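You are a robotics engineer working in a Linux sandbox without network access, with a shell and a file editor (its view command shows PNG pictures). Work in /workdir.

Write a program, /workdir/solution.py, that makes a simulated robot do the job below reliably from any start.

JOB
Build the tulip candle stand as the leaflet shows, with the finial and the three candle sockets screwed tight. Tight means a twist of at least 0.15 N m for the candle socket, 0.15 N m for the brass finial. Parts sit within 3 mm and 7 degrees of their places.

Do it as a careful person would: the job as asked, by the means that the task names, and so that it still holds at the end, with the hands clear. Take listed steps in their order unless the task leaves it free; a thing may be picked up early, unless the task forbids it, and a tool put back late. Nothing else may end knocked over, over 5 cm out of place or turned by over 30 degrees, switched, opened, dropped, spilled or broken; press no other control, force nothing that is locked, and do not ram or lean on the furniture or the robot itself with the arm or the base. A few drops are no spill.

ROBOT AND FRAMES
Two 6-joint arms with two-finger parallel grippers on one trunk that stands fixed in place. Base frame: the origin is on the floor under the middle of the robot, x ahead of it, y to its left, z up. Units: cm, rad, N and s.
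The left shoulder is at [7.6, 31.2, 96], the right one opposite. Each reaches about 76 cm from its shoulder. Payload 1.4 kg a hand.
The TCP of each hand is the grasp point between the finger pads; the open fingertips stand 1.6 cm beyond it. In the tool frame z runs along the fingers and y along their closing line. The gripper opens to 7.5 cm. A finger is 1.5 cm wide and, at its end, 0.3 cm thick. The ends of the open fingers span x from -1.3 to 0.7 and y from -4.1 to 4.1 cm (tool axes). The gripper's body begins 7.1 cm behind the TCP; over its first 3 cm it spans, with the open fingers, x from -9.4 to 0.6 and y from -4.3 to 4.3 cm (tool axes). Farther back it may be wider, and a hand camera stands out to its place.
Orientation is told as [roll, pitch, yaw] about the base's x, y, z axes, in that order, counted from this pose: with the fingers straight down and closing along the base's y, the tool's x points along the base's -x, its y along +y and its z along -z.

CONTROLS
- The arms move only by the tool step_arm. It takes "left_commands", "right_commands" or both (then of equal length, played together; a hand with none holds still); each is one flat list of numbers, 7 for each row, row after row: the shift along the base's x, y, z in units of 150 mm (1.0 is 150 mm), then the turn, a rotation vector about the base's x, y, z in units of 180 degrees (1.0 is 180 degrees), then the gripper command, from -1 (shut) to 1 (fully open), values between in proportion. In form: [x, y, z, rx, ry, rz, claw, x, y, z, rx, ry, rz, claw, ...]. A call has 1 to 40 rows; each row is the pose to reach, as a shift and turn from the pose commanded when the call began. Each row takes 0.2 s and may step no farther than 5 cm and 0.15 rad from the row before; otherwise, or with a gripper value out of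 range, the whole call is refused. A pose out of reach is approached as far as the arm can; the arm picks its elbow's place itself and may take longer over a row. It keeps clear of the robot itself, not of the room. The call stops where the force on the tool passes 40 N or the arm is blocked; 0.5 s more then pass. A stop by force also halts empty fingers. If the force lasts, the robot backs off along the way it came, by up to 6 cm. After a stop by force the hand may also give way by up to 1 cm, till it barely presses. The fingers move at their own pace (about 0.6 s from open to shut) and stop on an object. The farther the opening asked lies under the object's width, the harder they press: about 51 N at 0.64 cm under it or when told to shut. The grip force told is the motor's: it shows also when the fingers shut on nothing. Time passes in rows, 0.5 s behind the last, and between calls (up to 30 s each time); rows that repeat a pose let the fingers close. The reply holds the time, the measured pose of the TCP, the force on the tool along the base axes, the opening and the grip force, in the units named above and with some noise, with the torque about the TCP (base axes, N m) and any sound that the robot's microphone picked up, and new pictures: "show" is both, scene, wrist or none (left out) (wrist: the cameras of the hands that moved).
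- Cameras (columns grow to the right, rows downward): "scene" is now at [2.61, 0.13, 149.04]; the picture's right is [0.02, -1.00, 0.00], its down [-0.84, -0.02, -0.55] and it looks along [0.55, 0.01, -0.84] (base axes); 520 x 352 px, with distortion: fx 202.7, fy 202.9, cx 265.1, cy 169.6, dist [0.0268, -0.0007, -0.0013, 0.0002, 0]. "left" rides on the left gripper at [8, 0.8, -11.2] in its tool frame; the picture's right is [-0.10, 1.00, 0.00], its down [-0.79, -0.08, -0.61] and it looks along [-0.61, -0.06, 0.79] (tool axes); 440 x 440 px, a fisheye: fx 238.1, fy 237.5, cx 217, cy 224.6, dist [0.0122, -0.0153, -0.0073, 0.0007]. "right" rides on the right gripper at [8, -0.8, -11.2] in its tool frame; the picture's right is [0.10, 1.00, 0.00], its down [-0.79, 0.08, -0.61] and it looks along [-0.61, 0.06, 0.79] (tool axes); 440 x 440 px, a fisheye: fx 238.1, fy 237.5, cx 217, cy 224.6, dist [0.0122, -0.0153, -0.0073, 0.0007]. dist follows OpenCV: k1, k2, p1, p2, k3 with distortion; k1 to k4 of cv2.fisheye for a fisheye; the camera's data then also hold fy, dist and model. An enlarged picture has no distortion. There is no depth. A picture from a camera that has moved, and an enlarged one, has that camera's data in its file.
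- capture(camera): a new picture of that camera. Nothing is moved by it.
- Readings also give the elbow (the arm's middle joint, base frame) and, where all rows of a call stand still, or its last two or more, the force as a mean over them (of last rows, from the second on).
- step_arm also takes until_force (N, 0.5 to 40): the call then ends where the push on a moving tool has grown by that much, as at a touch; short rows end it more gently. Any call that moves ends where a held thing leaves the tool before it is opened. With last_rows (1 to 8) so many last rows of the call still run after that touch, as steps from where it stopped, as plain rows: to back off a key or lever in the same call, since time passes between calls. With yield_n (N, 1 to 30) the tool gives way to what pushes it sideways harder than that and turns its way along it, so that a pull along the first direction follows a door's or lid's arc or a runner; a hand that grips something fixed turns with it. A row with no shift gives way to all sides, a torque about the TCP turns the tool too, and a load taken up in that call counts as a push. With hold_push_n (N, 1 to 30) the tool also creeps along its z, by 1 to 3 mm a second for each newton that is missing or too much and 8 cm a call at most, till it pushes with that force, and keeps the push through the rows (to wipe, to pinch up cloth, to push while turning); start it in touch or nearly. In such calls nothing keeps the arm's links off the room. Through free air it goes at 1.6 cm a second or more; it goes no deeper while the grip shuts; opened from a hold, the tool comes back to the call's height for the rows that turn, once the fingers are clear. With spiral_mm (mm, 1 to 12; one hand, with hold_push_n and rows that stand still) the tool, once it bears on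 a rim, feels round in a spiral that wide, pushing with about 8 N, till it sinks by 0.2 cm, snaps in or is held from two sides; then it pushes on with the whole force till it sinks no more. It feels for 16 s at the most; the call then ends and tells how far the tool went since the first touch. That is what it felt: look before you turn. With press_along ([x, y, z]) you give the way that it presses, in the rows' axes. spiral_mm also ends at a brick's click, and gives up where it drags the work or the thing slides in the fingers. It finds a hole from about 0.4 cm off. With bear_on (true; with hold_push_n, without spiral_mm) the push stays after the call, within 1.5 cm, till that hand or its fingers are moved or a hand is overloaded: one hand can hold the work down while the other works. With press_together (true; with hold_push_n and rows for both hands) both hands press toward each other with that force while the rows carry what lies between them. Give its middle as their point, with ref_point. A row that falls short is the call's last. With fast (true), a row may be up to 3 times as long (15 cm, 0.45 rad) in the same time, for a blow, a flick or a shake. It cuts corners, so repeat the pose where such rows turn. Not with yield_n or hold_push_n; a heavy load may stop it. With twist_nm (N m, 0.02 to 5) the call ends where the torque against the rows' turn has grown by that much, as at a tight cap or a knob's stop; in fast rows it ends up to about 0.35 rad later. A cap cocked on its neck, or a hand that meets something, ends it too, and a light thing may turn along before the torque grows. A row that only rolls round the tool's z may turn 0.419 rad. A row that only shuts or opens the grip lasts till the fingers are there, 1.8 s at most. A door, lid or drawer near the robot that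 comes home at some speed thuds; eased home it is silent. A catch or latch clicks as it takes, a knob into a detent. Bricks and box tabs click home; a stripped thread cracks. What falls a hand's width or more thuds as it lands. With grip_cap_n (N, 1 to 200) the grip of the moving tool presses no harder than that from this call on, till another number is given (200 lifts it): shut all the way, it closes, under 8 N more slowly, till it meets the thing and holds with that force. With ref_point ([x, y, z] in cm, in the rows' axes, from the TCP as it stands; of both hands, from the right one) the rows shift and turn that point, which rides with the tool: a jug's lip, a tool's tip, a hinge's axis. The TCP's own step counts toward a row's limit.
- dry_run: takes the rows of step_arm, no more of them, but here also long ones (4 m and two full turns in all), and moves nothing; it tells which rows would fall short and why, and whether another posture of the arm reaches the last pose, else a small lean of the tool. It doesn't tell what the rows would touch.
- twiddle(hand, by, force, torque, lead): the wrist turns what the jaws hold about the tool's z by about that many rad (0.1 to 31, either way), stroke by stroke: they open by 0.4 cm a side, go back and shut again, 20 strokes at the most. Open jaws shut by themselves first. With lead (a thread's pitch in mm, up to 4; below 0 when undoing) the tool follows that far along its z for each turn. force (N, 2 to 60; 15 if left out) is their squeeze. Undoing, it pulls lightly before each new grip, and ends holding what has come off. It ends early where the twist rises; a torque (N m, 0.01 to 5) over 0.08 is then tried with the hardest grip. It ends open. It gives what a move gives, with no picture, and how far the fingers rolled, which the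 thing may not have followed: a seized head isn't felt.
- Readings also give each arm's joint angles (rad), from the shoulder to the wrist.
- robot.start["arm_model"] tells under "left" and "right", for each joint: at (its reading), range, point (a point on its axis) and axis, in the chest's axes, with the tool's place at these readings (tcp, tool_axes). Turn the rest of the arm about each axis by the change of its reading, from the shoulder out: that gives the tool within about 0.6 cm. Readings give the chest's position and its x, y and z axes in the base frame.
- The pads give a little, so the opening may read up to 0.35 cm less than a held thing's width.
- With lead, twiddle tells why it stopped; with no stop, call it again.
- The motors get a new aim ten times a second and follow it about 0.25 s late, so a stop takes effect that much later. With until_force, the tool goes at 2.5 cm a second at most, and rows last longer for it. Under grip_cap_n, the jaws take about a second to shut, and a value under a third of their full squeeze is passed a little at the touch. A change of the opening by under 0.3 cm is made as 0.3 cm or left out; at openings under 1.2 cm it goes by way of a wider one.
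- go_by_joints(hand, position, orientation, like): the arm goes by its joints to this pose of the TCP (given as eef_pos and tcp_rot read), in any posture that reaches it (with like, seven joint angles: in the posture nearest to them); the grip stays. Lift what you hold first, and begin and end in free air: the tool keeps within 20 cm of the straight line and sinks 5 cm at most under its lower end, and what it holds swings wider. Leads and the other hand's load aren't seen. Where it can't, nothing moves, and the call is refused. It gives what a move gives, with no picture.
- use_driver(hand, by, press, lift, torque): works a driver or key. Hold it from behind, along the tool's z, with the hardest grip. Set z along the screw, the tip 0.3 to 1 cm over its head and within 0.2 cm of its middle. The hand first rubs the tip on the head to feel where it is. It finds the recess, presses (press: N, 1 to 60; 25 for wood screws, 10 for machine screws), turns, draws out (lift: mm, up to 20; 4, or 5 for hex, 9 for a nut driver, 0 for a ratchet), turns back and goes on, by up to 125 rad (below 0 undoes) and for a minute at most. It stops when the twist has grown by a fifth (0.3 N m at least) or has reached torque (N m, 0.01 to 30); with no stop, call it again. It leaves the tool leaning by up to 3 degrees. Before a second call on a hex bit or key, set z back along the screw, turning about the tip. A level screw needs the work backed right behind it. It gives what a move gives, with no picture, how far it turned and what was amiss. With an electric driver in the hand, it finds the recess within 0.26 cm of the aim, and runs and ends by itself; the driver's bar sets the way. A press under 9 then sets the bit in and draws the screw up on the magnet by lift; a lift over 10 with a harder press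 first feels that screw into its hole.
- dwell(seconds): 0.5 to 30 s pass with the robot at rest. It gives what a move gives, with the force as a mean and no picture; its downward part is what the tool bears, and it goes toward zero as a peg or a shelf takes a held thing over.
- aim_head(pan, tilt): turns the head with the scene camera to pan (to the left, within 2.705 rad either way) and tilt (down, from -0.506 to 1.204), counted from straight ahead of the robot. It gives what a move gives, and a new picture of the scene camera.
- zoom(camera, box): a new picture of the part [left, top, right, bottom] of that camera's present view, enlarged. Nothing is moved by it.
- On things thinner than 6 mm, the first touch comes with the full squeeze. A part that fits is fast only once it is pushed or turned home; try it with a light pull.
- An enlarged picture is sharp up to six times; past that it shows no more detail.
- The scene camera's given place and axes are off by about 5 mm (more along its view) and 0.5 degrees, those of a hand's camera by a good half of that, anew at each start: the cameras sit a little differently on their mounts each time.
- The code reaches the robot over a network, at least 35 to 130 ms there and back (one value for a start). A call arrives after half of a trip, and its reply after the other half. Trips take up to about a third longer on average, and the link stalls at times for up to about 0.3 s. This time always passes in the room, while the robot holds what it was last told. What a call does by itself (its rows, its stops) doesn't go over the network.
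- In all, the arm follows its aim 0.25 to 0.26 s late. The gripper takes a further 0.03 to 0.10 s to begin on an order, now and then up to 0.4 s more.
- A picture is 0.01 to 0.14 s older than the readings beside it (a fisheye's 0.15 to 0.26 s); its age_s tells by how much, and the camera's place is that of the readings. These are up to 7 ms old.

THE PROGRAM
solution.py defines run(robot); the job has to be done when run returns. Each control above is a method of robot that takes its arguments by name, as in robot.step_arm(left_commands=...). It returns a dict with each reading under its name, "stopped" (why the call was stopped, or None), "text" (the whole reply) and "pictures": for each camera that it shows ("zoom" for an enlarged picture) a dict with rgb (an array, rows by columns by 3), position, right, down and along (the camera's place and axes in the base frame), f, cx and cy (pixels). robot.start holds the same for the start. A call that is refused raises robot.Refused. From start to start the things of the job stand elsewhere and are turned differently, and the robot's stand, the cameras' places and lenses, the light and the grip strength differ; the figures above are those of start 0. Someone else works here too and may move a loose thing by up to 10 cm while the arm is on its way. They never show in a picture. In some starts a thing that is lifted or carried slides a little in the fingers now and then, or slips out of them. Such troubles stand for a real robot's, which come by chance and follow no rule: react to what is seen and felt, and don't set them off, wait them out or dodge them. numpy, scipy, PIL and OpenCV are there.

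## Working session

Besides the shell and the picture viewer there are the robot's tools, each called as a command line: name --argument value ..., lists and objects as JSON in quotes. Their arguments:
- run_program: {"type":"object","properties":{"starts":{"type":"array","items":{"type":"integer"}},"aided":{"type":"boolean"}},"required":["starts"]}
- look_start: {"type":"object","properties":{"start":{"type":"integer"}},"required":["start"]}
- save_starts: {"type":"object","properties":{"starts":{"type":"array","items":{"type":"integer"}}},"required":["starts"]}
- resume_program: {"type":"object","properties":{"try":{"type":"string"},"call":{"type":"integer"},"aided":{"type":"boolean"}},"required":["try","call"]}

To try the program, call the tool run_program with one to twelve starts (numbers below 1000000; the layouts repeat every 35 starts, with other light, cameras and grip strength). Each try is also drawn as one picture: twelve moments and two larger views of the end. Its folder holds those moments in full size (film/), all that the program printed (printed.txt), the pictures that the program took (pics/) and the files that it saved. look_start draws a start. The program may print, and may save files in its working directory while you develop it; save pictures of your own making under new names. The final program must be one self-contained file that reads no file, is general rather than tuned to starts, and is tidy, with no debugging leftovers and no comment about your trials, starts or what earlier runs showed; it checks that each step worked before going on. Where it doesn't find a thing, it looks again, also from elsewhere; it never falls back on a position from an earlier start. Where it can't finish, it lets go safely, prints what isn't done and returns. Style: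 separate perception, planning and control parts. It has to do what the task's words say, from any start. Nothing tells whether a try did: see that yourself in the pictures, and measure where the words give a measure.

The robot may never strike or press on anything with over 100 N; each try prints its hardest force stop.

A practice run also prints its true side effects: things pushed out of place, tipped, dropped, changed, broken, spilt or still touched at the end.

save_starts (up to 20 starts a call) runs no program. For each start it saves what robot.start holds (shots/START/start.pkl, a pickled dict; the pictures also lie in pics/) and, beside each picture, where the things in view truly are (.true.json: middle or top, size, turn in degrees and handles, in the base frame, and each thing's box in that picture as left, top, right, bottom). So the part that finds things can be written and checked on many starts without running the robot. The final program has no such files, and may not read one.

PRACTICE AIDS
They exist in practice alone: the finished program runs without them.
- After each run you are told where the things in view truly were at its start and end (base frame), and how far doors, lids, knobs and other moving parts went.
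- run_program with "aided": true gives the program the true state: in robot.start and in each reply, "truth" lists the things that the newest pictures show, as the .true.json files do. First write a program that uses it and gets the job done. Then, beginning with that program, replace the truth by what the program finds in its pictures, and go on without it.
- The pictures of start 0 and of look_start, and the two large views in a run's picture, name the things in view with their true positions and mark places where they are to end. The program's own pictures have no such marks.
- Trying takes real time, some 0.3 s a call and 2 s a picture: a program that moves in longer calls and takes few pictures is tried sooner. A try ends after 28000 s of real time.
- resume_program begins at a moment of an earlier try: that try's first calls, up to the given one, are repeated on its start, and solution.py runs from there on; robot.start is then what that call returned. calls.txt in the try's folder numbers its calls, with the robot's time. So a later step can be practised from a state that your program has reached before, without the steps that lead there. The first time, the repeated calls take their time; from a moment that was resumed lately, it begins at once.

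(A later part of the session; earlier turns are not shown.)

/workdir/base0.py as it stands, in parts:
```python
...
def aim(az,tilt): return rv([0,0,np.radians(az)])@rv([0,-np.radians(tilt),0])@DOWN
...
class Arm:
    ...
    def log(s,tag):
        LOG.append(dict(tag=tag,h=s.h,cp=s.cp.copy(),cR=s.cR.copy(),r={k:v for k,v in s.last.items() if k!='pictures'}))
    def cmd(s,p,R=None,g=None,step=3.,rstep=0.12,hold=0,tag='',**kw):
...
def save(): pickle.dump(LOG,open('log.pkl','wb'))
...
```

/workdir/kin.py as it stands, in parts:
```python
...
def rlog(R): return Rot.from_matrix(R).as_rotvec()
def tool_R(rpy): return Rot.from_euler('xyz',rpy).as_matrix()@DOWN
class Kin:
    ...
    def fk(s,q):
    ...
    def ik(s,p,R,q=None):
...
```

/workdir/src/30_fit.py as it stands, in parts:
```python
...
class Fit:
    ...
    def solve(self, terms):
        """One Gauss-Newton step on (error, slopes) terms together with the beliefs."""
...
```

```bash
cd /workdir
cat > t6.py <<'E'
from kin import *
np.set_printoptions(precision=2,suppress=True,linewidth=200)
for s in (0,5):
    st=pickle.load(open(f'shots/{s}/start.pkl','rb')); K=Kin(st['arm_model']['left'])
    for l in pickle.load(open(f'runs/006_start{s}/log.pkl','rb'))[3:]:
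        r=l['r']; q=np.array(r['left_joint angles'])[[0,1,3,4,5,6]]
        p,R,J,_=K.fk(q); dp=np.array(r['left_eef_pos'])-p
        qc,_=K.ik(l['cp']-dp,l['cR'],q)
        f=np.array(r.get('left_mean force',r['left_force'])); t=np.array(r['left_wrist_torque'])
        tau=J[:3].T@f/100+J[3:].T@t
        print((qc-q)*1000,'tau',-tau,'f',f,r['left_eef_pos'])
    print()
E
python t6.py
```

```text
[ 3.48 15.84  4.07 -9.31  4.41 -0.62] tau [ 0.23  0.62  0.46  0.15 -0.08  0.  ] f [0.28 0.31 1.27] [48.19, 2.46, 88.41]
[  4.93  13.45   8.   -11.85   6.39   2.2 ] tau [ 0.12  0.49  0.49  0.22 -0.02  0.04] f [ 0.66 -0.05  0.92] [48.18, 2.41, 87.59]
[ 4.11  9.31 11.59 -5.3  -3.51 -6.65] tau [ 0.33  0.65  0.24 -0.03 -0.23 -0.09] f [-0.6   0.73  1.48] [48.41, 2.36, 87.58]
[ 3.8   3.    1.86 10.74 -3.68 -6.91] tau [ 0.3  -0.31 -0.5  -0.24 -0.25 -0.03] f [-0.94  0.96 -0.66] [48.4, 2.35, 87.61]
[  3.86  -1.35 -12.22  31.18  -3.65  -6.86] tau [ 0.21 -1.42 -1.13 -0.34 -0.17 -0.09] f [-0.53  0.43 -3.08] [48.39, 2.36, 87.63]
[  3.57  -8.   -16.1   34.7   -1.82  -7.1 ] tau [ 0.06 -3.29 -2.39 -0.77 -0.04  0.01] f [-0.18  0.24 -6.71] [48.29, 2.37, 87.71]
[  3.35 -12.52 -24.54  37.66  -1.52  -8.1 ] tau [ 0.33 -3.2  -2.21 -0.57 -0.02 -0.14] f [ 0.27  0.37 -6.89] [48.1, 2.47, 87.73]
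[  3.79 -21.18 -22.76  26.54   1.31  -6.92] tau [ 0.22 -3.31 -2.05 -0.39  0.02 -0.11] f [ 1.   -0.27 -7.26] [47.88, 2.59, 87.76]
[  3.56 -26.85 -26.34  21.78   1.18  -8.11] tau [ 0.36 -4.07 -2.88 -0.76 -0.   -0.09] f [ 0.08  0.71 -8.77] [47.67, 2.71, 87.82]
[  4.01 -31.67 -30.33  10.6    3.44  -7.74] tau [ 0.24 -4.15 -3.05 -0.81  0.08 -0.15] f [-0.54  0.79 -9.02] [47.34, 2.91, 87.85]
[  3.81 -38.5  -34.37   8.46   3.32  -9.9 ] tau [ 0.35 -4.59 -3.45 -0.96 -0.02 -0.15] f [-0.82  1.13 -9.93] [47.17, 3.0, 87.87]
[  3.81 -41.15 -42.39   3.14   3.32  -9.9 ] tau [ 0.34 -5.06 -3.86 -1.09 -0.   -0.12] f [ -1.11   1.36 -10.95] [46.88, 3.19, 87.93]
[  3.99 -45.96 -47.16  -6.27   2.85 -12.57] tau [ 0.44 -5.04 -3.78 -1.01 -0.08 -0.05] f [ -0.78   1.47 -11.01] [46.58, 3.39, 87.97]
[  3.99 -45.96 -47.16  -6.27   2.85 -12.57] tau [ 0.15 -4.95 -3.58 -0.86  0.04 -0.1 ] f [ -0.65   0.65 -10.94] [46.58, 3.39, 87.97]
[  6.44 -70.7  -17.7  -11.44 -30.38   6.16] tau [ 0.24 -3.96 -1.33  0.83 -0.47  0.23] f [  5.05  -3.37 -11.37] [38.52, 3.65, 88.21]
[  1.55 -65.83 -15.94 -21.11 -27.33   6.27] tau [ 0.42 -3.18 -1.02  0.65 -0.41  0.13] f [ 4.48 -2.51 -9.06] [38.22, 3.55, 87.91]
[  1.87 -61.34  -3.52 -36.13 -27.17   6.57] tau [ 0.96 -1.85 -0.13  0.69 -0.33  0.06] f [ 5.05 -1.24 -5.36] [38.27, 3.53, 87.87]
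[  2.31 -51.91   1.06 -43.62 -25.92   3.11] tau [ 0.86 -0.79  0.67  0.83 -0.36  0.09] f [ 4.94 -1.48 -2.62] [38.27, 3.51, 87.84]
[  2.12 -40.87   4.49 -51.69 -25.05   4.8 ] tau [ 0.55 -0.62  0.57  0.59 -0.19  0.12] f [ 4.1  -1.36 -1.73] [38.26, 3.5, 87.83]
[  1.95 -29.33   6.23 -57.25 -26.1    2.76] tau [ 0.79  0.22  0.97  0.52 -0.26  0.17] f [ 3.84 -0.27  0.61] [38.26, 3.5, 87.8]
[  2.87 -18.65  10.95 -67.95 -23.65   3.63] tau [ 0.81  0.96  1.17  0.33 -0.22  0.19] f [2.92 0.72 2.82] [38.25, 3.51, 87.8]
[  4.03  -7.19  12.85 -75.04 -21.06   4.84] tau [ 0.68  1.37  1.15  0.11 -0.14  0.18] f [1.85 1.35 4.15] [38.25, 3.52, 87.77]
[  5.03   3.04  17.48 -85.23 -18.58   5.78] tau [ 0.74  2.31  1.6   0.07 -0.15  0.21] f [1.15 2.16 6.68] [38.26, 3.52, 87.75]
[  5.47  12.41  22.41 -95.68 -16.36   6.19] tau [ 0.59  3.13  1.96 -0.03 -0.02  0.2 ] f [0.24 2.56 9.1 ] [38.26, 3.5, 87.7]
[   6.03   24.18   24.63 -103.52  -14.58    5.78] tau [ 0.93  3.79  2.09 -0.19  0.05  0.19] f [-0.32  4.26 11.  ] [38.26, 3.49, 87.68]
[  5.04   8.18  10.66 -22.55  -9.57   5.79] tau [ 0.27  0.67  0.41  0.03 -0.06  0.02] f [0.09 0.76 1.8 ] [39.21, 2.68, 87.24]
[  3.38 -13.85  -9.35   8.38  -7.41   6.11] tau [-0.06 -0.05  0.06  0.12 -0.04  0.07] f [ 0.2 -0.3 -0.3] [39.14, 2.6, 93.96]
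[-2.88  6.74 -9.45  7.08  7.47 -3.82] tau [-0.08 -0.09 -0.82 -0.61  0.12 -0.09] f [-2.1 -1.6 -1.1] [25.03, 39.79, 99.89]

[ 2.35 12.4   8.72 -9.24  8.15 -0.9 ] tau [ 0.3   0.68  0.48  0.12 -0.05 -0.01] f [0.34 0.49 1.46] [48.82, 2.5, 88.41]
[  2.43  12.37  10.24 -12.74   8.19  -0.84] tau [ 0.09  0.61  0.64  0.28 -0.02  0.06] f [ 0.89 -0.25  1.19] [48.69, 2.61, 87.61]
[ 0.11  8.57 10.   -8.7  21.15 -1.47] tau [ 0.15  0.45 -0.05 -0.17  0.17 -0.08] f [-1.09  1.2   1.08] [48.55, 2.3, 87.46]
[-0.01  3.85 -3.08 11.1  21.08 -1.57] tau [-0.19 -1.1  -1.3  -0.64  0.17 -0.11] f [-2.07  0.87 -1.99] [48.54, 2.3, 87.49]
[ -0.03  -2.52 -10.81  23.21  19.93  -3.22] tau [-0.42 -2.11 -1.81 -0.7   0.16 -0.12] f [-1.69 -0.02 -4.19] [48.53, 2.32, 87.54]
[ -0.39  -9.58 -16.99  35.45  20.87  -1.88] tau [-0.51 -3.01 -1.84 -0.44  0.37 -0.09] f [ 0.51 -1.29 -6.3 ] [48.54, 2.28, 87.61]
[ -0.32 -14.8  -29.4   53.07  20.91  -1.82] tau [-0.1  -3.31 -1.96 -0.38  0.13 -0.12] f [ 1.01 -0.97 -7.14] [48.53, 2.29, 87.61]
[ -0.11 -19.6  -36.    57.48  17.88  -3.29] tau [-0.28 -3.5  -2.11 -0.38  0.09 -0.05] f [ 0.7  -1.16 -7.68] [48.46, 2.4, 87.69]
[  0.43 -25.94 -34.42  46.23  18.34  -1.2 ] tau [-0.19 -3.8  -2.39 -0.48  0.07 -0.01] f [ 0.61 -0.8  -8.27] [48.28, 2.55, 87.82]
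[ -0.34 -30.42 -36.76  38.05  15.9   -1.83] tau [-0.25 -4.01 -2.45 -0.44  0.07  0.05] f [ 0.87 -0.99 -8.78] [48.06, 2.69, 87.94]
[ -0.07 -35.55 -39.27  25.69  12.9   -1.25] tau [-0.21 -4.35 -2.87 -0.63  0.03  0.06] f [ 0.23 -0.53 -9.43] [47.79, 2.94, 87.99]
[  0.18 -40.11 -42.57  14.56  12.19   0.59] tau [-0.12 -4.48 -3.   -0.67  0.06  0.  ] f [ 0.12 -0.29 -9.71] [47.51, 3.16, 88.06]
[ -0.49 -42.8  -51.83   9.51  10.81   0.04] tau [ 0.12 -4.78 -3.28 -0.78 -0.04  0.03] f [  0.14   0.24 -10.3 ] [47.19, 3.35, 88.08]
[  0.43 -42.74 -49.47   1.09  11.33   0.79] tau [-0.24 -4.85 -3.56 -0.97  0.09 -0.02] f [ -1.11   0.16 -10.4 ] [47.11, 3.45, 88.09]
[  4.07 -70.48 -20.96  -4.28 -47.12  19.93] tau [ 0.04 -4.02 -1.7   0.62 -0.41  0.31] f [  3.88  -2.65 -11.5 ] [39.3, 4.12, 88.1]
[  2.13 -65.24 -14.   -22.83 -43.05  20.1 ] tau [ 0.04 -2.93 -0.86  0.73 -0.48  0.33] f [ 4.03 -2.79 -8.54] [39.03, 4.12, 87.92]
[  0.66 -60.85  -8.06 -26.01 -37.84  20.48] tau [-0.12 -2.67 -0.89  0.6  -0.44  0.31] f [ 3.06 -2.6  -7.84] [39.04, 3.94, 87.77]
[ -1.1  -54.17  -2.2  -32.62 -34.72  20.7 ] tau [-0.02 -1.94 -0.63  0.52 -0.49  0.3 ] f [ 2.21 -1.79 -6.04] [39.01, 3.81, 87.68]
[ -2.   -45.89   4.18 -44.32 -34.67  18.8 ] tau [ 0.11 -0.43  0.27  0.62 -0.46  0.26] f [ 1.6  -1.08 -2.27] [38.96, 3.79, 87.63]
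[ -1.23 -34.9    5.64 -50.69 -34.78  18.59] tau [-0.1   0.2   0.61  0.59 -0.39  0.24] f [ 0.92 -1.22 -0.51] [38.96, 3.83, 87.57]
[ -1.2  -27.05  12.9  -63.8  -32.77  16.61] tau [ 0.04  0.97  0.75  0.4  -0.37  0.22] f [-0.23  0.09  1.6 ] [38.92, 3.81, 87.52]
[  0.12 -15.52  14.27 -70.48 -31.09  15.97] tau [ 0.32  1.19  0.93  0.29 -0.27  0.22] f [0.55 0.74 2.73] [38.92, 3.84, 87.48]
[ -0.56  -5.58  18.64 -80.23 -27.46  16.21] tau [ 0.41  2.12  1.53  0.33 -0.21  0.28] f [0.55 1.32 5.26] [38.87, 3.77, 87.45]
[  2.79   5.79  19.46 -86.21 -18.77  15.61] tau [ 0.41  3.    1.67  0.17 -0.13  0.18] f [-1.28  2.41  7.51] [38.86, 3.77, 87.41]
[  3.7   17.74  20.35 -92.68 -14.29  12.58] tau [ 0.49  3.    1.3  -0.14 -0.11  0.17] f [-2.23  3.55  7.86] [38.82, 3.74, 87.38]
[  3.76  10.55   7.06 -12.22  -7.27   8.64] tau [ 0.12  0.54  0.32  0.   -0.02 -0.03] f [-0.09  0.38  1.53] [39.84, 2.9, 87.32]
[  3.01 -10.97 -14.69  10.63  -6.67   6.81] tau [-0.16 -0.69 -0.55 -0.07 -0.02  0.07] f [-0.2 -0.2 -1.9] [39.62, 2.99, 93.92]
[ -7.48   7.54 -16.1   13.16   5.51  -6.43] tau [-0.3  -0.32 -1.04 -0.52  0.27 -0.12] f [-1.4 -2.4 -2.3] [25.06, 39.72, 99.74]
```

```bash
cd /workdir && cat > e5.py <<'E'
def run(robot):
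    t0=time.time()
    T=robot.start['truth']
    f=[t for t in T if 'foot' in t['name']][0]
    F=np.array(f['centre']); F[2]=74
    V=[]
    rng=np.random.default_rng(1)
    for h,sg in (('left',1),('right',-1)):
        A=Arm(robot,h)
        az0=np.degrees(np.arctan2(F[1]-30*sg,F[0]-6))
        def look(p,R,tag,up=True):
            if up: A.cmd([A.cp[0],A.cp[1],max(A.cp[2],95)]); A.cmd([p[0],p[1],max(p[2],95)],R)
            r=A.cmd(p,R,hold=3,show='wrist',tag=tag)
            V.append((h,tag,{k:v for k,v in r.items() if k!='pictures'},r['pictures'][h],A.cp.copy(),A.cR.copy()))
        def hd(a): return np.array([np.cos(np.radians(a)),np.sin(np.radians(a)),0])
        for daz,tilt,back,z in ((0,35,3,93),(0,50,14,86),(0,20,10,95),(45,40,6,93),(45,50,14,84),(75,30,12,88),(-45,40,6,93),(-45,50,14,84),(-75,30,13,88),(0,45,8,101),(25,30,18,85),(-25,30,18,85),(0,60,22,92)):
            a=az0+daz; p=F-back*hd(a)-(4*hd(az0) if abs(daz)>60 else 0); p[2]=z
            look(p,aim(a,tilt),'wide')
        p=F-4*hd(az0); p[2]=93; R=aim(az0,35)
        look(p,R,'rep')
        for d in ([0,0,2.5],[2,0,0],[-2,0,0],[0,2,0],[0,-2,0],[0,0,-1.5]):
            A.cmd(p+d); look(p,R,'rep',False)
        for a in (25,-25):
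            A.cmd(p,aim(az0+a,35)); look(p,R,'rep',False)
        for k in range(6):
            A.cmd(p+[0.5,0.5,2.5]); A.cmd(p+[0,0,1.2]+rng.normal(0,0.03,3)); A.cmd(p+rng.normal(0,0.03,3),step=0.3,hold=1,tag='again')
        A.cmd(A.cp,hold=20,tag='creep')
        if h=='left':
            p=F+[-13,2,0]; A.cmd([p[0],p[1],95],aim(az0,30),g=-1); A.cmd([p[0],p[1],77.5])
            for k in range(12): A.cmd([p[0],p[1],76.5-0.3*k],hold=2,tag='press')
            for k in range(6): A.cmd([p[0],p[1],73.2+0.6*k],hold=2,tag='press')
            A.cmd([p[0],p[1],95],g=1)
        A.cmd([25,42*sg,100],aim(0,15))
    pickle.dump(V,open('views.pkl','wb')); pickle.dump(robot.start,open('start.pkl','wb'))
    print('real',time.time()-t0); save()
E
cat base0.py e5.py > solution.py
```

```text
(no output)
```

run_program --starts '[0,3,5,12]' --aided true

```text
start 0: the program ran to its end; ended at 265 s after 177 calls; force stops 0; side effects: none; picture: runs/007_start0/film.png
truly, at the start (base frame, cm): candle stand foot middle [48.1, 2.4, 81.9], turned -118.0 degrees; wax pan middle [37.9, -23.6, 75.1], turned -93.0 degrees; short candle middle [36.4, 26.8, 77.7], turned -92.0 degrees; red tulip glass middle [37.4, -32.8, 79.1], turned -93.0 degrees; brass branch middle [53.9, 35.2, 77.0], turned -92.0 degrees; brass branch middle [45.4, 35.6, 77.0], turned -92.0 degrees; wax pan middle [46.5, -24.0, 75.1], turned -93.0 degrees; short candle middle [45.0, 26.5, 77.7], turned -92.0 degrees; red tulip glass middle [54.6, -33.7, 79.1], turned -93.0 degrees; red tulip glass middle [46.0, -33.3, 79.1], turned -93.0 degrees; wax pan middle [55.1, -24.4, 75.1], turned -93.0 degrees; short candle middle [53.6, 26.2, 77.7], turned -92.0 degrees; brass branch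 middle [36.8, 35.9, 77.0], turned -92.0 degrees; locking disc middle [47.7, 19.9, 75.1], turned -92.0 degrees; candle socket middle [38.3, -15.9, 75.9], turned -93.0 degrees; candle socket middle [46.9, -16.3, 75.9], turned -93.0 degrees
truly, at the end (base frame, cm): candle stand foot middle [48.1, 2.4, 81.9], turned -118.0 degrees; wax pan middle [37.9, -23.6, 75.1], turned -93.0 degrees; short candle middle [36.4, 26.8, 77.7], turned -92.0 degrees; red tulip glass middle [37.4, -32.8, 79.1], turned -93.0 degrees; brass branch middle [53.9, 35.2, 77.0], turned -92.0 degrees; brass branch middle [45.4, 35.6, 77.0], turned -92.0 degrees; wax pan middle [46.5, -24.0, 75.1], turned -93.0 degrees; short candle middle [45.0, 26.5, 77.7], turned -92.0 degrees; red tulip glass middle [54.6, -33.7, 79.1], turned -93.0 degrees; red tulip glass middle [46.0, -33.3, 79.1], turned -93.0 degrees; wax pan middle [55.1, -24.4, 75.1], turned -93.0 degrees; short candle middle [53.6, 26.2, 77.7], turned -92.0 degrees; brass branch middle [36.8, 35.9, 77.0], turned -92.0 degrees; locking disc middle [47.7, 19.9, 75.1], turned -92.0 degrees; candle socket middle [38.3, -15.9, 75.9], turned -93.0 degrees; candle socket middle [46.9, -16.3, 75.9], turned -93.0 degrees
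real 217.0770890712738

start 3: the program ran to its end; ended at 256 s after 177 calls; force stops 0; side effects: none; picture: runs/007_start3/film.png
truly, at the start (base frame, cm): candle stand foot middle [51.6, 6.4, 81.9], turned -104.0 degrees; wax pan middle [38.1, -22.5, 75.1], turned -91.0 degrees; short candle middle [37.8, 30.1, 77.7], turned -86.0 degrees; red tulip glass middle [38.0, -31.8, 79.1], turned -91.0 degrees; brass branch middle [54.4, 40.2, 77.0], turned -86.0 degrees; brass branch middle [45.8, 39.7, 77.0], turned -86.0 degrees; wax pan middle [46.7, -22.6, 75.1], turned -91.0 degrees; short candle middle [46.4, 30.6, 77.7], turned -86.0 degrees; red tulip glass middle [55.2, -32.0, 79.1], turned -91.0 degrees; red tulip glass middle [46.6, -31.9, 79.1], turned -91.0 degrees; wax pan middle [55.3, -22.7, 75.1], turned -91.0 degrees; short candle middle [54.9, 31.2, 77.7], turned -86.0 degrees; brass branch middle [37.2, 39.1, 77.0], turned -86.0 degrees; locking disc middle [49.8, 24.4, 75.1], turned -86.0 degrees; candle socket middle [38.2, -14.8, 75.9], turned -91.0 degrees; candle socket middle [46.8, -14.9, 75.9], turned -91.0 degrees
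truly, at the end (base frame, cm): candle stand foot middle [51.6, 6.4, 81.9], turned -104.0 degrees; wax pan middle [38.1, -22.5, 75.1], turned -91.0 degrees; short candle middle [37.8, 30.1, 77.7], turned -86.0 degrees; red tulip glass middle [38.0, -31.8, 79.1], turned -91.0 degrees; brass branch middle [54.4, 40.2, 77.0], turned -86.0 degrees; brass branch middle [45.8, 39.7, 77.0], turned -86.0 degrees; wax pan middle [46.7, -22.6, 75.1], turned -91.0 degrees; short candle middle [46.4, 30.6, 77.7], turned -86.0 degrees; red tulip glass middle [55.2, -32.0, 79.1], turned -91.0 degrees; red tulip glass middle [46.6, -31.9, 79.1], turned -91.0 degrees; wax pan middle [55.3, -22.7, 75.1], turned -91.0 degrees; short candle middle [54.9, 31.2, 77.7], turned -86.0 degrees; brass branch middle [37.2, 39.1, 77.0], turned -86.0 degrees; locking disc middle [49.8, 24.4, 75.1], turned -86.0 degrees; candle socket middle [38.2, -14.8, 75.9], turned -91.0 degrees; candle socket middle [46.8, -14.9, 75.9], turned -91.0 degrees
real 208.3732511997223

start 5: the program ran to its end; ended at 247 s after 177 calls; force stops 0; side effects: none; picture: runs/007_start5/film.png
truly, at the start (base frame, cm): candle stand foot middle [48.7, 2.6, 81.9], turned -69.0 degrees; wax pan middle [36.7, -24.8, 75.1], turned -93.0 degrees; short candle middle [38.3, 28.2, 77.7], turned -81.0 degrees; red tulip glass middle [36.3, -34.0, 79.1], turned -93.0 degrees; brass branch middle [53.9, 39.8, 77.0], turned -81.0 degrees; brass branch middle [45.4, 38.5, 77.0], turned -81.0 degrees; wax pan middle [45.3, -25.2, 75.1], turned -93.0 degrees; short candle middle [46.8, 29.5, 77.7], turned -81.0 degrees; red tulip glass middle [53.5, -34.9, 79.1], turned -93.0 degrees; red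 tulip glass middle [44.9, -34.5, 79.1], turned -93.0 degrees; wax pan middle [53.9, -25.6, 75.1], turned -93.0 degrees; short candle middle [55.3, 30.8, 77.7], turned -81.0 degrees; brass branch middle [36.9, 37.2, 77.0], turned -81.0 degrees; locking disc middle [50.8, 23.5, 75.1], turned -81.0 degrees; candle socket middle [37.1, -17.1, 75.9], turned -93.0 degrees; candle socket middle [45.7, -17.5, 75.9], turned -93.0 degrees
truly, at the end (base frame, cm): candle stand foot middle [48.7, 2.6, 81.9], turned -69.0 degrees; wax pan middle [36.7, -24.8, 75.1], turned -93.0 degrees; short candle middle [38.3, 28.2, 77.7], turned -81.0 degrees; red tulip glass middle [36.3, -34.0, 79.1], turned -93.0 degrees; brass branch middle [53.9, 39.8, 77.0], turned -81.0 degrees; brass branch middle [45.4, 38.5, 77.0], turned -81.0 degrees; wax pan middle [45.3, -25.2, 75.1], turned -93.0 degrees; short candle middle [46.8, 29.5, 77.7], turned -81.0 degrees; red tulip glass middle [53.5, -34.9, 79.1], turned -93.0 degrees; red tulip glass middle [44.9, -34.5, 79.1], turned -93.0 degrees; wax pan middle [53.9, -25.6, 75.1], turned -93.0 degrees; short candle middle [55.3, 30.8, 77.7], turned -81.0 degrees; brass branch middle [36.9, 37.2, 77.0], turned -81.0 degrees; locking disc middle [50.8, 23.5, 75.1], turned -81.0 degrees; candle socket middle [37.1, -17.1, 75.9], turned -93.0 degrees; candle socket middle [45.7, -17.5, 75.9], turned -93.0 degrees
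real 206.59076023101807

start 12: the program ran to its end; ended at 255 s after 177 calls; force stops 0; side effects: none; picture: runs/007_start12/film.png
truly, at the start (base frame, cm): candle stand foot middle [49.2, 2.2, 81.9], turned -69.0 degrees; wax pan middle [36.7, -25.9, 75.1], turned -93.0 degrees; short candle middle [37.5, 31.9, 77.7], turned -94.0 degrees; red tulip glass middle [36.2, -35.2, 79.1], turned -93.0 degrees; brass branch middle [55.4, 39.5, 77.0], turned -94.0 degrees; brass branch middle [46.8, 40.2, 77.0], turned -94.0 degrees; wax pan middle [45.3, -26.4, 75.1], turned -93.0 degrees; short candle middle [46.1, 31.2, 77.7], turned -94.0 degrees; red tulip glass middle [53.4, -36.2, 79.1], turned -93.0 degrees; red tulip glass middle [44.8, -35.7, 79.1], turned -93.0 degrees; wax pan middle [53.9, -26.9, 75.1], turned -93.0 degrees; short candle middle [54.7, 30.5, 77.7], turned -94.0 degrees; brass branch middle [38.2, 40.9, 77.0], turned -94.0 degrees; locking disc middle [48.6, 24.5, 75.1], turned -94.0 degrees; candle socket middle [37.2, -18.2, 75.9], turned -93.0 degrees; candle socket middle [45.8, -18.7, 75.9], turned -93.0 degrees
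truly, at the end (base frame, cm): candle stand foot middle [49.2, 2.2, 81.9], turned -69.0 degrees; wax pan middle [36.7, -25.9, 75.1], turned -93.0 degrees; short candle middle [37.5, 31.9, 77.7], turned -94.0 degrees; red tulip glass middle [36.2, -35.2, 79.1], turned -93.0 degrees; brass branch middle [55.4, 39.5, 77.0], turned -94.0 degrees; brass branch middle [46.8, 40.2, 77.0], turned -94.0 degrees; wax pan middle [45.3, -26.4, 75.1], turned -93.0 degrees; short candle middle [46.1, 31.2, 77.7], turned -94.0 degrees; red tulip glass middle [53.4, -36.2, 79.1], turned -93.0 degrees; red tulip glass middle [44.8, -35.7, 79.1], turned -93.0 degrees; wax pan middle [53.9, -26.9, 75.1], turned -93.0 degrees; short candle middle [54.7, 30.5, 77.7], turned -94.0 degrees; brass branch middle [38.2, 40.9, 77.0], turned -94.0 degrees; locking disc middle [48.6, 24.5, 75.1], turned -94.0 degrees; candle socket middle [37.2, -18.2, 75.9], turned -93.0 degrees; candle socket middle [45.8, -18.7, 75.9], turned -93.0 degrees
real 207.60211300849915
```

```bash
cd /workdir && ls runs/007_start0 && cat > t7.py <<'E'
from kin import *
np.set_printoptions(precision=2,suppress=True,linewidth=200)
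for s in (0,5):
    st=pickle.load(open(f'shots/{s}/start.pkl','rb'))
    for l in pickle.load(open(f'runs/007_start{s}/log.pkl','rb')):
        if l['tag'] not in ('again','creep','press'): continue
        h=l['h']; K=Kin(st['arm_model'][h])
        r=l['r']; q=np.array(r[h+'_joint angles'])[[0,1,3,4,5,6]]
        p,R,J,_=K.fk(q); pm=np.array(r[h+'_eef_pos']); Rm=tool_R(r[h+'_tcp_rot'])
        e=np.linalg.solve(J,np.r_[l['cp']-pm,rlog(l['cR']@Rm.T)])
        f=np.array(r.get(h+'_mean force',r[h+'_force'])); t=np.array(r[h+'_wrist_torque'])
        tau=J[:3].T@f/100+J[3:].T@t
        print(h[0],l['tag'],(e*1000).round(0),'tau',-tau,'f',f.round(1),'e',pm-l['cp'])
    print()
E
python t7.py
```

```text
calls.txt
film
film.png
log.pkl
pics
printed.txt
solution.py
start.pkl
views.pkl
l again [ -5.   7. -20.  13. -16. -19.] tau [ 0.16  0.08  0.45  0.34 -0.    0.01] f [ 1.5 -0.5  0.1] e [-0.26  0.08 -0.25]
l again [ -7.  11. -17.  14. -17. -20.] tau [ 0.25  0.35  0.74  0.44 -0.09  0.07] f [ 1.9 -0.5  0.8] e [-0.19 -0.02  0.  ]
l again [ -6.  11. -16.  12. -15. -20.] tau [ 0.04  0.17  0.41  0.25 -0.01  0.02] f [ 1.  -0.5  0.4] e [-0.19 -0.01  0.05]
l again [ -6.   9. -14.  11. -20. -22.] tau [ 0.19  0.31  0.83  0.52 -0.04  0.02] f [ 2.2 -0.9  0.7] e [-0.12 -0.    0.04]
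l again [ -7.  13. -15.  14. -18. -22.] tau [ 0.31  0.55  0.8   0.42 -0.12  0.05] f [ 1.6 -0.2  1.2] e [-0.11 -0.05  0.19]
l again [ -8.  14. -17.  12. -21. -23.] tau [ 0.04  0.49  0.62  0.28 -0.02  0.04] f [ 0.9 -0.4  1.2] e [-0.2  -0.02  0.17]
l creep [ -8.  15. -19.  14. -21. -23.] tau [ 0.17  0.27  0.47  0.27 -0.08  0.02] f [ 1.1 -0.3  0.6] e [-0.23 -0.02  0.14]
l press [-12.  16. -16.  19. -21. -24.] tau [-0.04  0.48  0.3   0.1   0.03 -0.02] f [-0.1 -0.   1.3] e [-0.08 -0.22  0.39]
l press [-12.  16. -15.  20. -21. -24.] tau [-0.08  0.45  0.28  0.07  0.05  0.  ] f [-0.1 -0.1  1.3] e [-0.03 -0.25  0.42]
l press [-11.  15. -16.  20. -20. -23.] tau [-0.02  0.33  0.23  0.06 -0.01 -0.01] f [ 0.  -0.2  1. ] e [-0.05 -0.21  0.36]
l press [-11.  14. -13.  19. -21. -23.] tau [-0.04  0.53  0.35  0.13  0.01 -0.01] f [-0.  -0.1  1.4] e [-0.02 -0.25  0.38]
l press [-12.  16. -13.  16. -20. -22.] tau [ 0.11  0.52  0.45  0.17 -0.07 -0.03] f [ 0.4 -0.2  1.3] e [-0.04 -0.28  0.44]
l press [-12.  18. -13.  16. -21. -24.] tau [ 0.1   1.32  0.53  0.08 -0.07  0.04] f [-0.5  0.8  4.3] e [ 0.   -0.3   0.51]
l press [-13.  27. -12.   6. -21. -23.] tau [-0.09  2.21  0.69  0.04  0.01  0.05] f [-1.8  1.4  7.5] e [-0.03 -0.33  0.79]
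l press [-13.  36. -11.  -4. -21. -23.] tau [-0.22  3.04  0.82 -0.02  0.05  0.03] f [-3.   2.  10.5] e [-0.03 -0.33  1.07]
l press [-13.  46. -10. -15. -23. -25.] tau [-0.11  3.54  0.72 -0.14 -0.04  0.02] f [-3.9  3.1 12.6] e [-0.02 -0.29  1.36]
l press [-13.  56.  -9. -26. -23. -25.] tau [-0.19  4.47  0.84 -0.22 -0.04  0.03] f [-5.2  4.  16.1] e [-0.03 -0.31  1.64]
l press [-14.  65.  -8. -36. -25. -25.] tau [-0.34  5.03  0.47 -0.52 -0.02  0.05] f [-7.2  5.2 18.9] e [-0.02 -0.3   1.92]
l press [-13.  75. -10. -43. -24. -23.] tau [-0.41  6.36  0.92 -0.45 -0.01  0.04] f [-8.3  6.  23.3] e [-0.02 -0.28  2.21]
l press [-13.  75. -10. -43. -24. -23.] tau [-0.39  6.12  0.9  -0.42 -0.06  0.07] f [-7.9  5.8 22.4] e [-0.02 -0.28  2.21]
l press [-14.  56. -11. -23. -27. -24.] tau [-0.28  4.93  0.61 -0.41 -0.05  0.06] f [-6.6  5.  18.2] e [-0.01 -0.27  1.64]
l press [-14.  37. -13.  -2. -27. -24.] tau [-0.3   3.38  0.46 -0.23  0.06  0.01] f [-4.7  3.2 12.3] e [-0.01 -0.27  1.08]
l press [-14.  19. -16.  21. -27. -24.] tau [-0.03  1.81  0.38 -0.04 -0.06  0.04] f [-1.9  1.6  6.4] e [-0.02 -0.28  0.52]
l press [-14.   1. -18.  41. -27. -23.] tau [-0.01  0.5   0.56  0.28 -0.02 -0.02] f [ 0.5 -0.6  0.8] e [ 0.   -0.27 -0.02]
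l press [-14. -12. -21.  41. -27. -24.] tau [ 0.03 -0.21  0.36  0.28  0.01 -0.04] f [ 1.2 -1.  -1.6] e [-0.27 -0.01 -0.56]
r again [  34.  124. -245.  254.   85.   65.] tau [ 0.38  0.21  0.41  0.24 -0.14  0.01] f [1.2 0.  0.4] e [-0.7  -1.15 -0.04]
r again [  35.  126. -244.  254.   85.   65.] tau [-0.71  0.1   0.17  0.07  0.22 -0.09] f [-0.6  1.5  0.3] e [-0.65 -1.13  0.1 ]
r again [  36.  126. -243.  254.   86.   66.] tau [ 0.19  0.43  0.52  0.23 -0.06  0.02] f [0.8 0.1 1. ] e [-0.61 -1.16  0.15]
r again [  35.  126. -246.  253.   85.   65.] tau [-0.32  0.2   0.64  0.4   0.1  -0.03] f [1.1 1.7 0.4] e [-0.73 -1.19 -0.03]
r again [  36.  125. -242.  252.   86.   66.] tau [-0.33  0.85  0.9   0.38  0.11 -0.02] f [0.3 1.1 1.9] e [-0.61 -1.18  0.08]
r again [  35.  127. -244.  254.   85.   65.] tau [-0.54  1.05  1.16  0.52  0.21 -0.08] f [0.3 1.7 2.3] e [-0.64 -1.15  0.14]
r creep [  36.  126. -243.  252.   86.   65.] tau [-0.01  0.3   0.44  0.21  0.01 -0.03] f [0.6 0.5 0.7] e [-0.65 -1.17  0.11]

l again [  3. -14. -27.  33.   7.   4.] tau [ 0.36  0.02  0.38  0.26 -0.11  0.05] f [ 1.7 -0.1  0.1] e [-0.04  0.1  -1.21]
l again [  5.  -9. -32.  36.   7.   4.] tau [ 0.26  0.21  0.59  0.38 -0.1   0.06] f [ 1.8 -0.4  0.4] e [-0.05  0.18 -1.14]
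l again [  1. -10. -31.  32.   3.  -0.] tau [ 0.02 -0.04  0.31  0.25  0.02 -0.01] f [ 1.2 -0.7 -0.1] e [-0.18  0.13 -1.18]
l again [  5.  -6. -36.  35.   6.   4.] tau [ 0.17  0.42  0.75  0.45 -0.07  0.01] f [ 1.6 -0.6  0.8] e [-0.17  0.26 -1.15]
l again [  5.  -3. -30.  33.   6.   5.] tau [ 0.29  0.56  0.76  0.36 -0.11  0.04] f [ 1.5 -0.2  1.3] e [-0.03  0.2  -0.83]
l again [  3.   1. -34.  38.   4.   1.] tau [ 0.22 -0.17  0.12  0.16 -0.08 -0.  ] f [ 1.1 -0.2 -0.4] e [-0.06  0.15 -0.77]
l creep [  3.   0. -34.  36.   4.   1.] tau [0.03 0.4  0.46 0.21 0.02 0.01] f [ 0.6 -0.2  0.9] e [-0.09  0.16 -0.81]
l press [  1. -20.  -3.  31.   4.   5.] tau [ 0.06  1.91  0.38 -0.12 -0.03  0.03] f [-2.   2.   6.7] e [ 0.14 -0.12 -0.56]
l press [  2. -11.  -2.  21.   5.   5.] tau [ 0.09  2.44  0.64 -0.06 -0.04  0.03] f [-2.1  2.2  8.3] e [ 0.14 -0.11 -0.28]
l press [ 1. -2. -0. 10.  3.  5.] tau [ 0.15  2.85  0.77 -0.05 -0.07  0.03] f [-2.3  2.6  9.7] e [ 0.14 -0.11  0.  ]
l press [0. 7. 0. 1. 3. 4.] tau [ 0.07  3.4   0.66 -0.24 -0.07  0.06] f [-3.5  3.4 12.1] e [ 0.11 -0.13  0.27]
l press [  0.  16.   3. -11.   4.   5.] tau [-0.03  4.42  1.12 -0.15 -0.06  0.07] f [-4.2  3.6 15.2] e [ 0.1  -0.14  0.55]
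l press [  1.  25.   4. -22.   3.   4.] tau [-0.05  5.27  1.   -0.39 -0.06  0.05] f [-5.9  4.9 18.8] e [ 0.12 -0.12  0.83]
l press [  0.  33.   4. -29.   2.   5.] tau [ 0.14  5.98  1.01 -0.5  -0.14  0.07] f [-6.6  6.2 21.5] e [ 0.12 -0.11  1.08]
l press [  0.  42.   5. -40.   2.   5.] tau [ 0.13  6.6   1.05 -0.56 -0.15  0.06] f [-7.6  7.  23.8] e [ 0.12 -0.11  1.37]
l press [  1.  51.   6. -50.   2.   6.] tau [-0.03  7.25  0.84 -0.82 -0.11  0.1 ] f [-9.3  8.  26.7] e [ 0.13 -0.1   1.64]
l press [  1.  61.   8. -61.   2.   6.] tau [-0.02  7.93  0.97 -0.89 -0.16  0.11] f [-10.1   8.6  29.2] e [ 0.14 -0.1   1.95]
l press [ -0.  69.   8. -69.  -0.   5.] tau [ 0.06  8.76  0.87 -1.06 -0.21  0.15] f [-11.5  10.2  32.5] e [ 0.12 -0.08  2.18]
l press [  1.  73.  11. -83.   0.   4.] tau [-0.17  9.14  1.18 -0.95 -0.09  0.08] f [-11.6   9.4  33.6] e [0.09 0.   2.3 ]
l press [  1.  73.  11. -83.   0.   4.] tau [-0.07  9.05  1.02 -1.04 -0.1   0.08] f [-11.7   9.8  33.6] e [0.09 0.   2.3 ]
l press [  0.  60.   8. -61.  -1.   4.] tau [-0.22  8.52  1.18 -0.83 -0.03  0.04] f [-10.9   8.6  31. ] e [ 0.16 -0.08  1.92]
l press [ -0.  42.   5. -39.  -1.   4.] tau [-0.12  6.87  0.71 -0.83 -0.07  0.06] f [-9.3  7.6 25.5] e [ 0.15 -0.09  1.37]
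l press [  0.  25.   3. -20.  -1.   4.] tau [-0.21  5.54  0.67 -0.63 -0.03  0.05] f [-7.4  5.7 20.4] e [ 0.16 -0.08  0.84]
l press [ 0.  7.  1.  0. -1.  4.] tau [-0.13  4.29  0.85 -0.27 -0.03  0.03] f [-4.9  3.8 15.2] e [ 0.17 -0.08  0.29]
l press [ -0. -11.  -2.  22.  -0.   5.] tau [-0.09  2.85  0.81 -0.03  0.01  0.02] f [-2.6  2.   9.6] e [ 0.15 -0.1  -0.28]
r again [  43.  138. -283.  304.  108.   75.] tau [ 0.04 -0.07  0.16  0.12 -0.    0.04] f [ 0.8  0.4 -0.1] e [-0.76 -1.28 -0.03]
r again [  43.  141. -286.  308.  106.   74.] tau [ 0.32  0.12  0.26  0.14 -0.13  0.03] f [ 0.9 -0.1  0.3] e [-0.73 -1.28  0.06]
r again [  44.  141. -287.  307.  107.   76.] tau [-0.07  0.2   0.55  0.34  0.   -0.03] f [1.1 1.1 0.4] e [-0.75 -1.36 -0.01]
r again [  42.  140. -289.  310.  106.   74.] tau [ 0.28  0.17  0.61  0.39 -0.09 -0.02] f [1.8 0.7 0.3] e [-0.8  -1.31 -0.07]
r again [  43.  139. -287.  309.  106.   75.] tau [-0.14  0.85  0.93  0.42  0.06 -0.01] f [0.6 0.8 1.8] e [-0.76 -1.32 -0.05]
r again [  44.  142. -284.  307.  108.   75.] tau [ 0.05  0.87  0.67  0.22  0.01 -0.05] f [-0.1 -0.1  1.9] e [-0.68 -1.3   0.16]
r creep [  44.  141. -284.  305.  107.   75.] tau [-0.    0.3   0.44  0.2  -0.01  0.02] f [0.6 0.5 0.7] e [-0.7  -1.32  0.12]
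```

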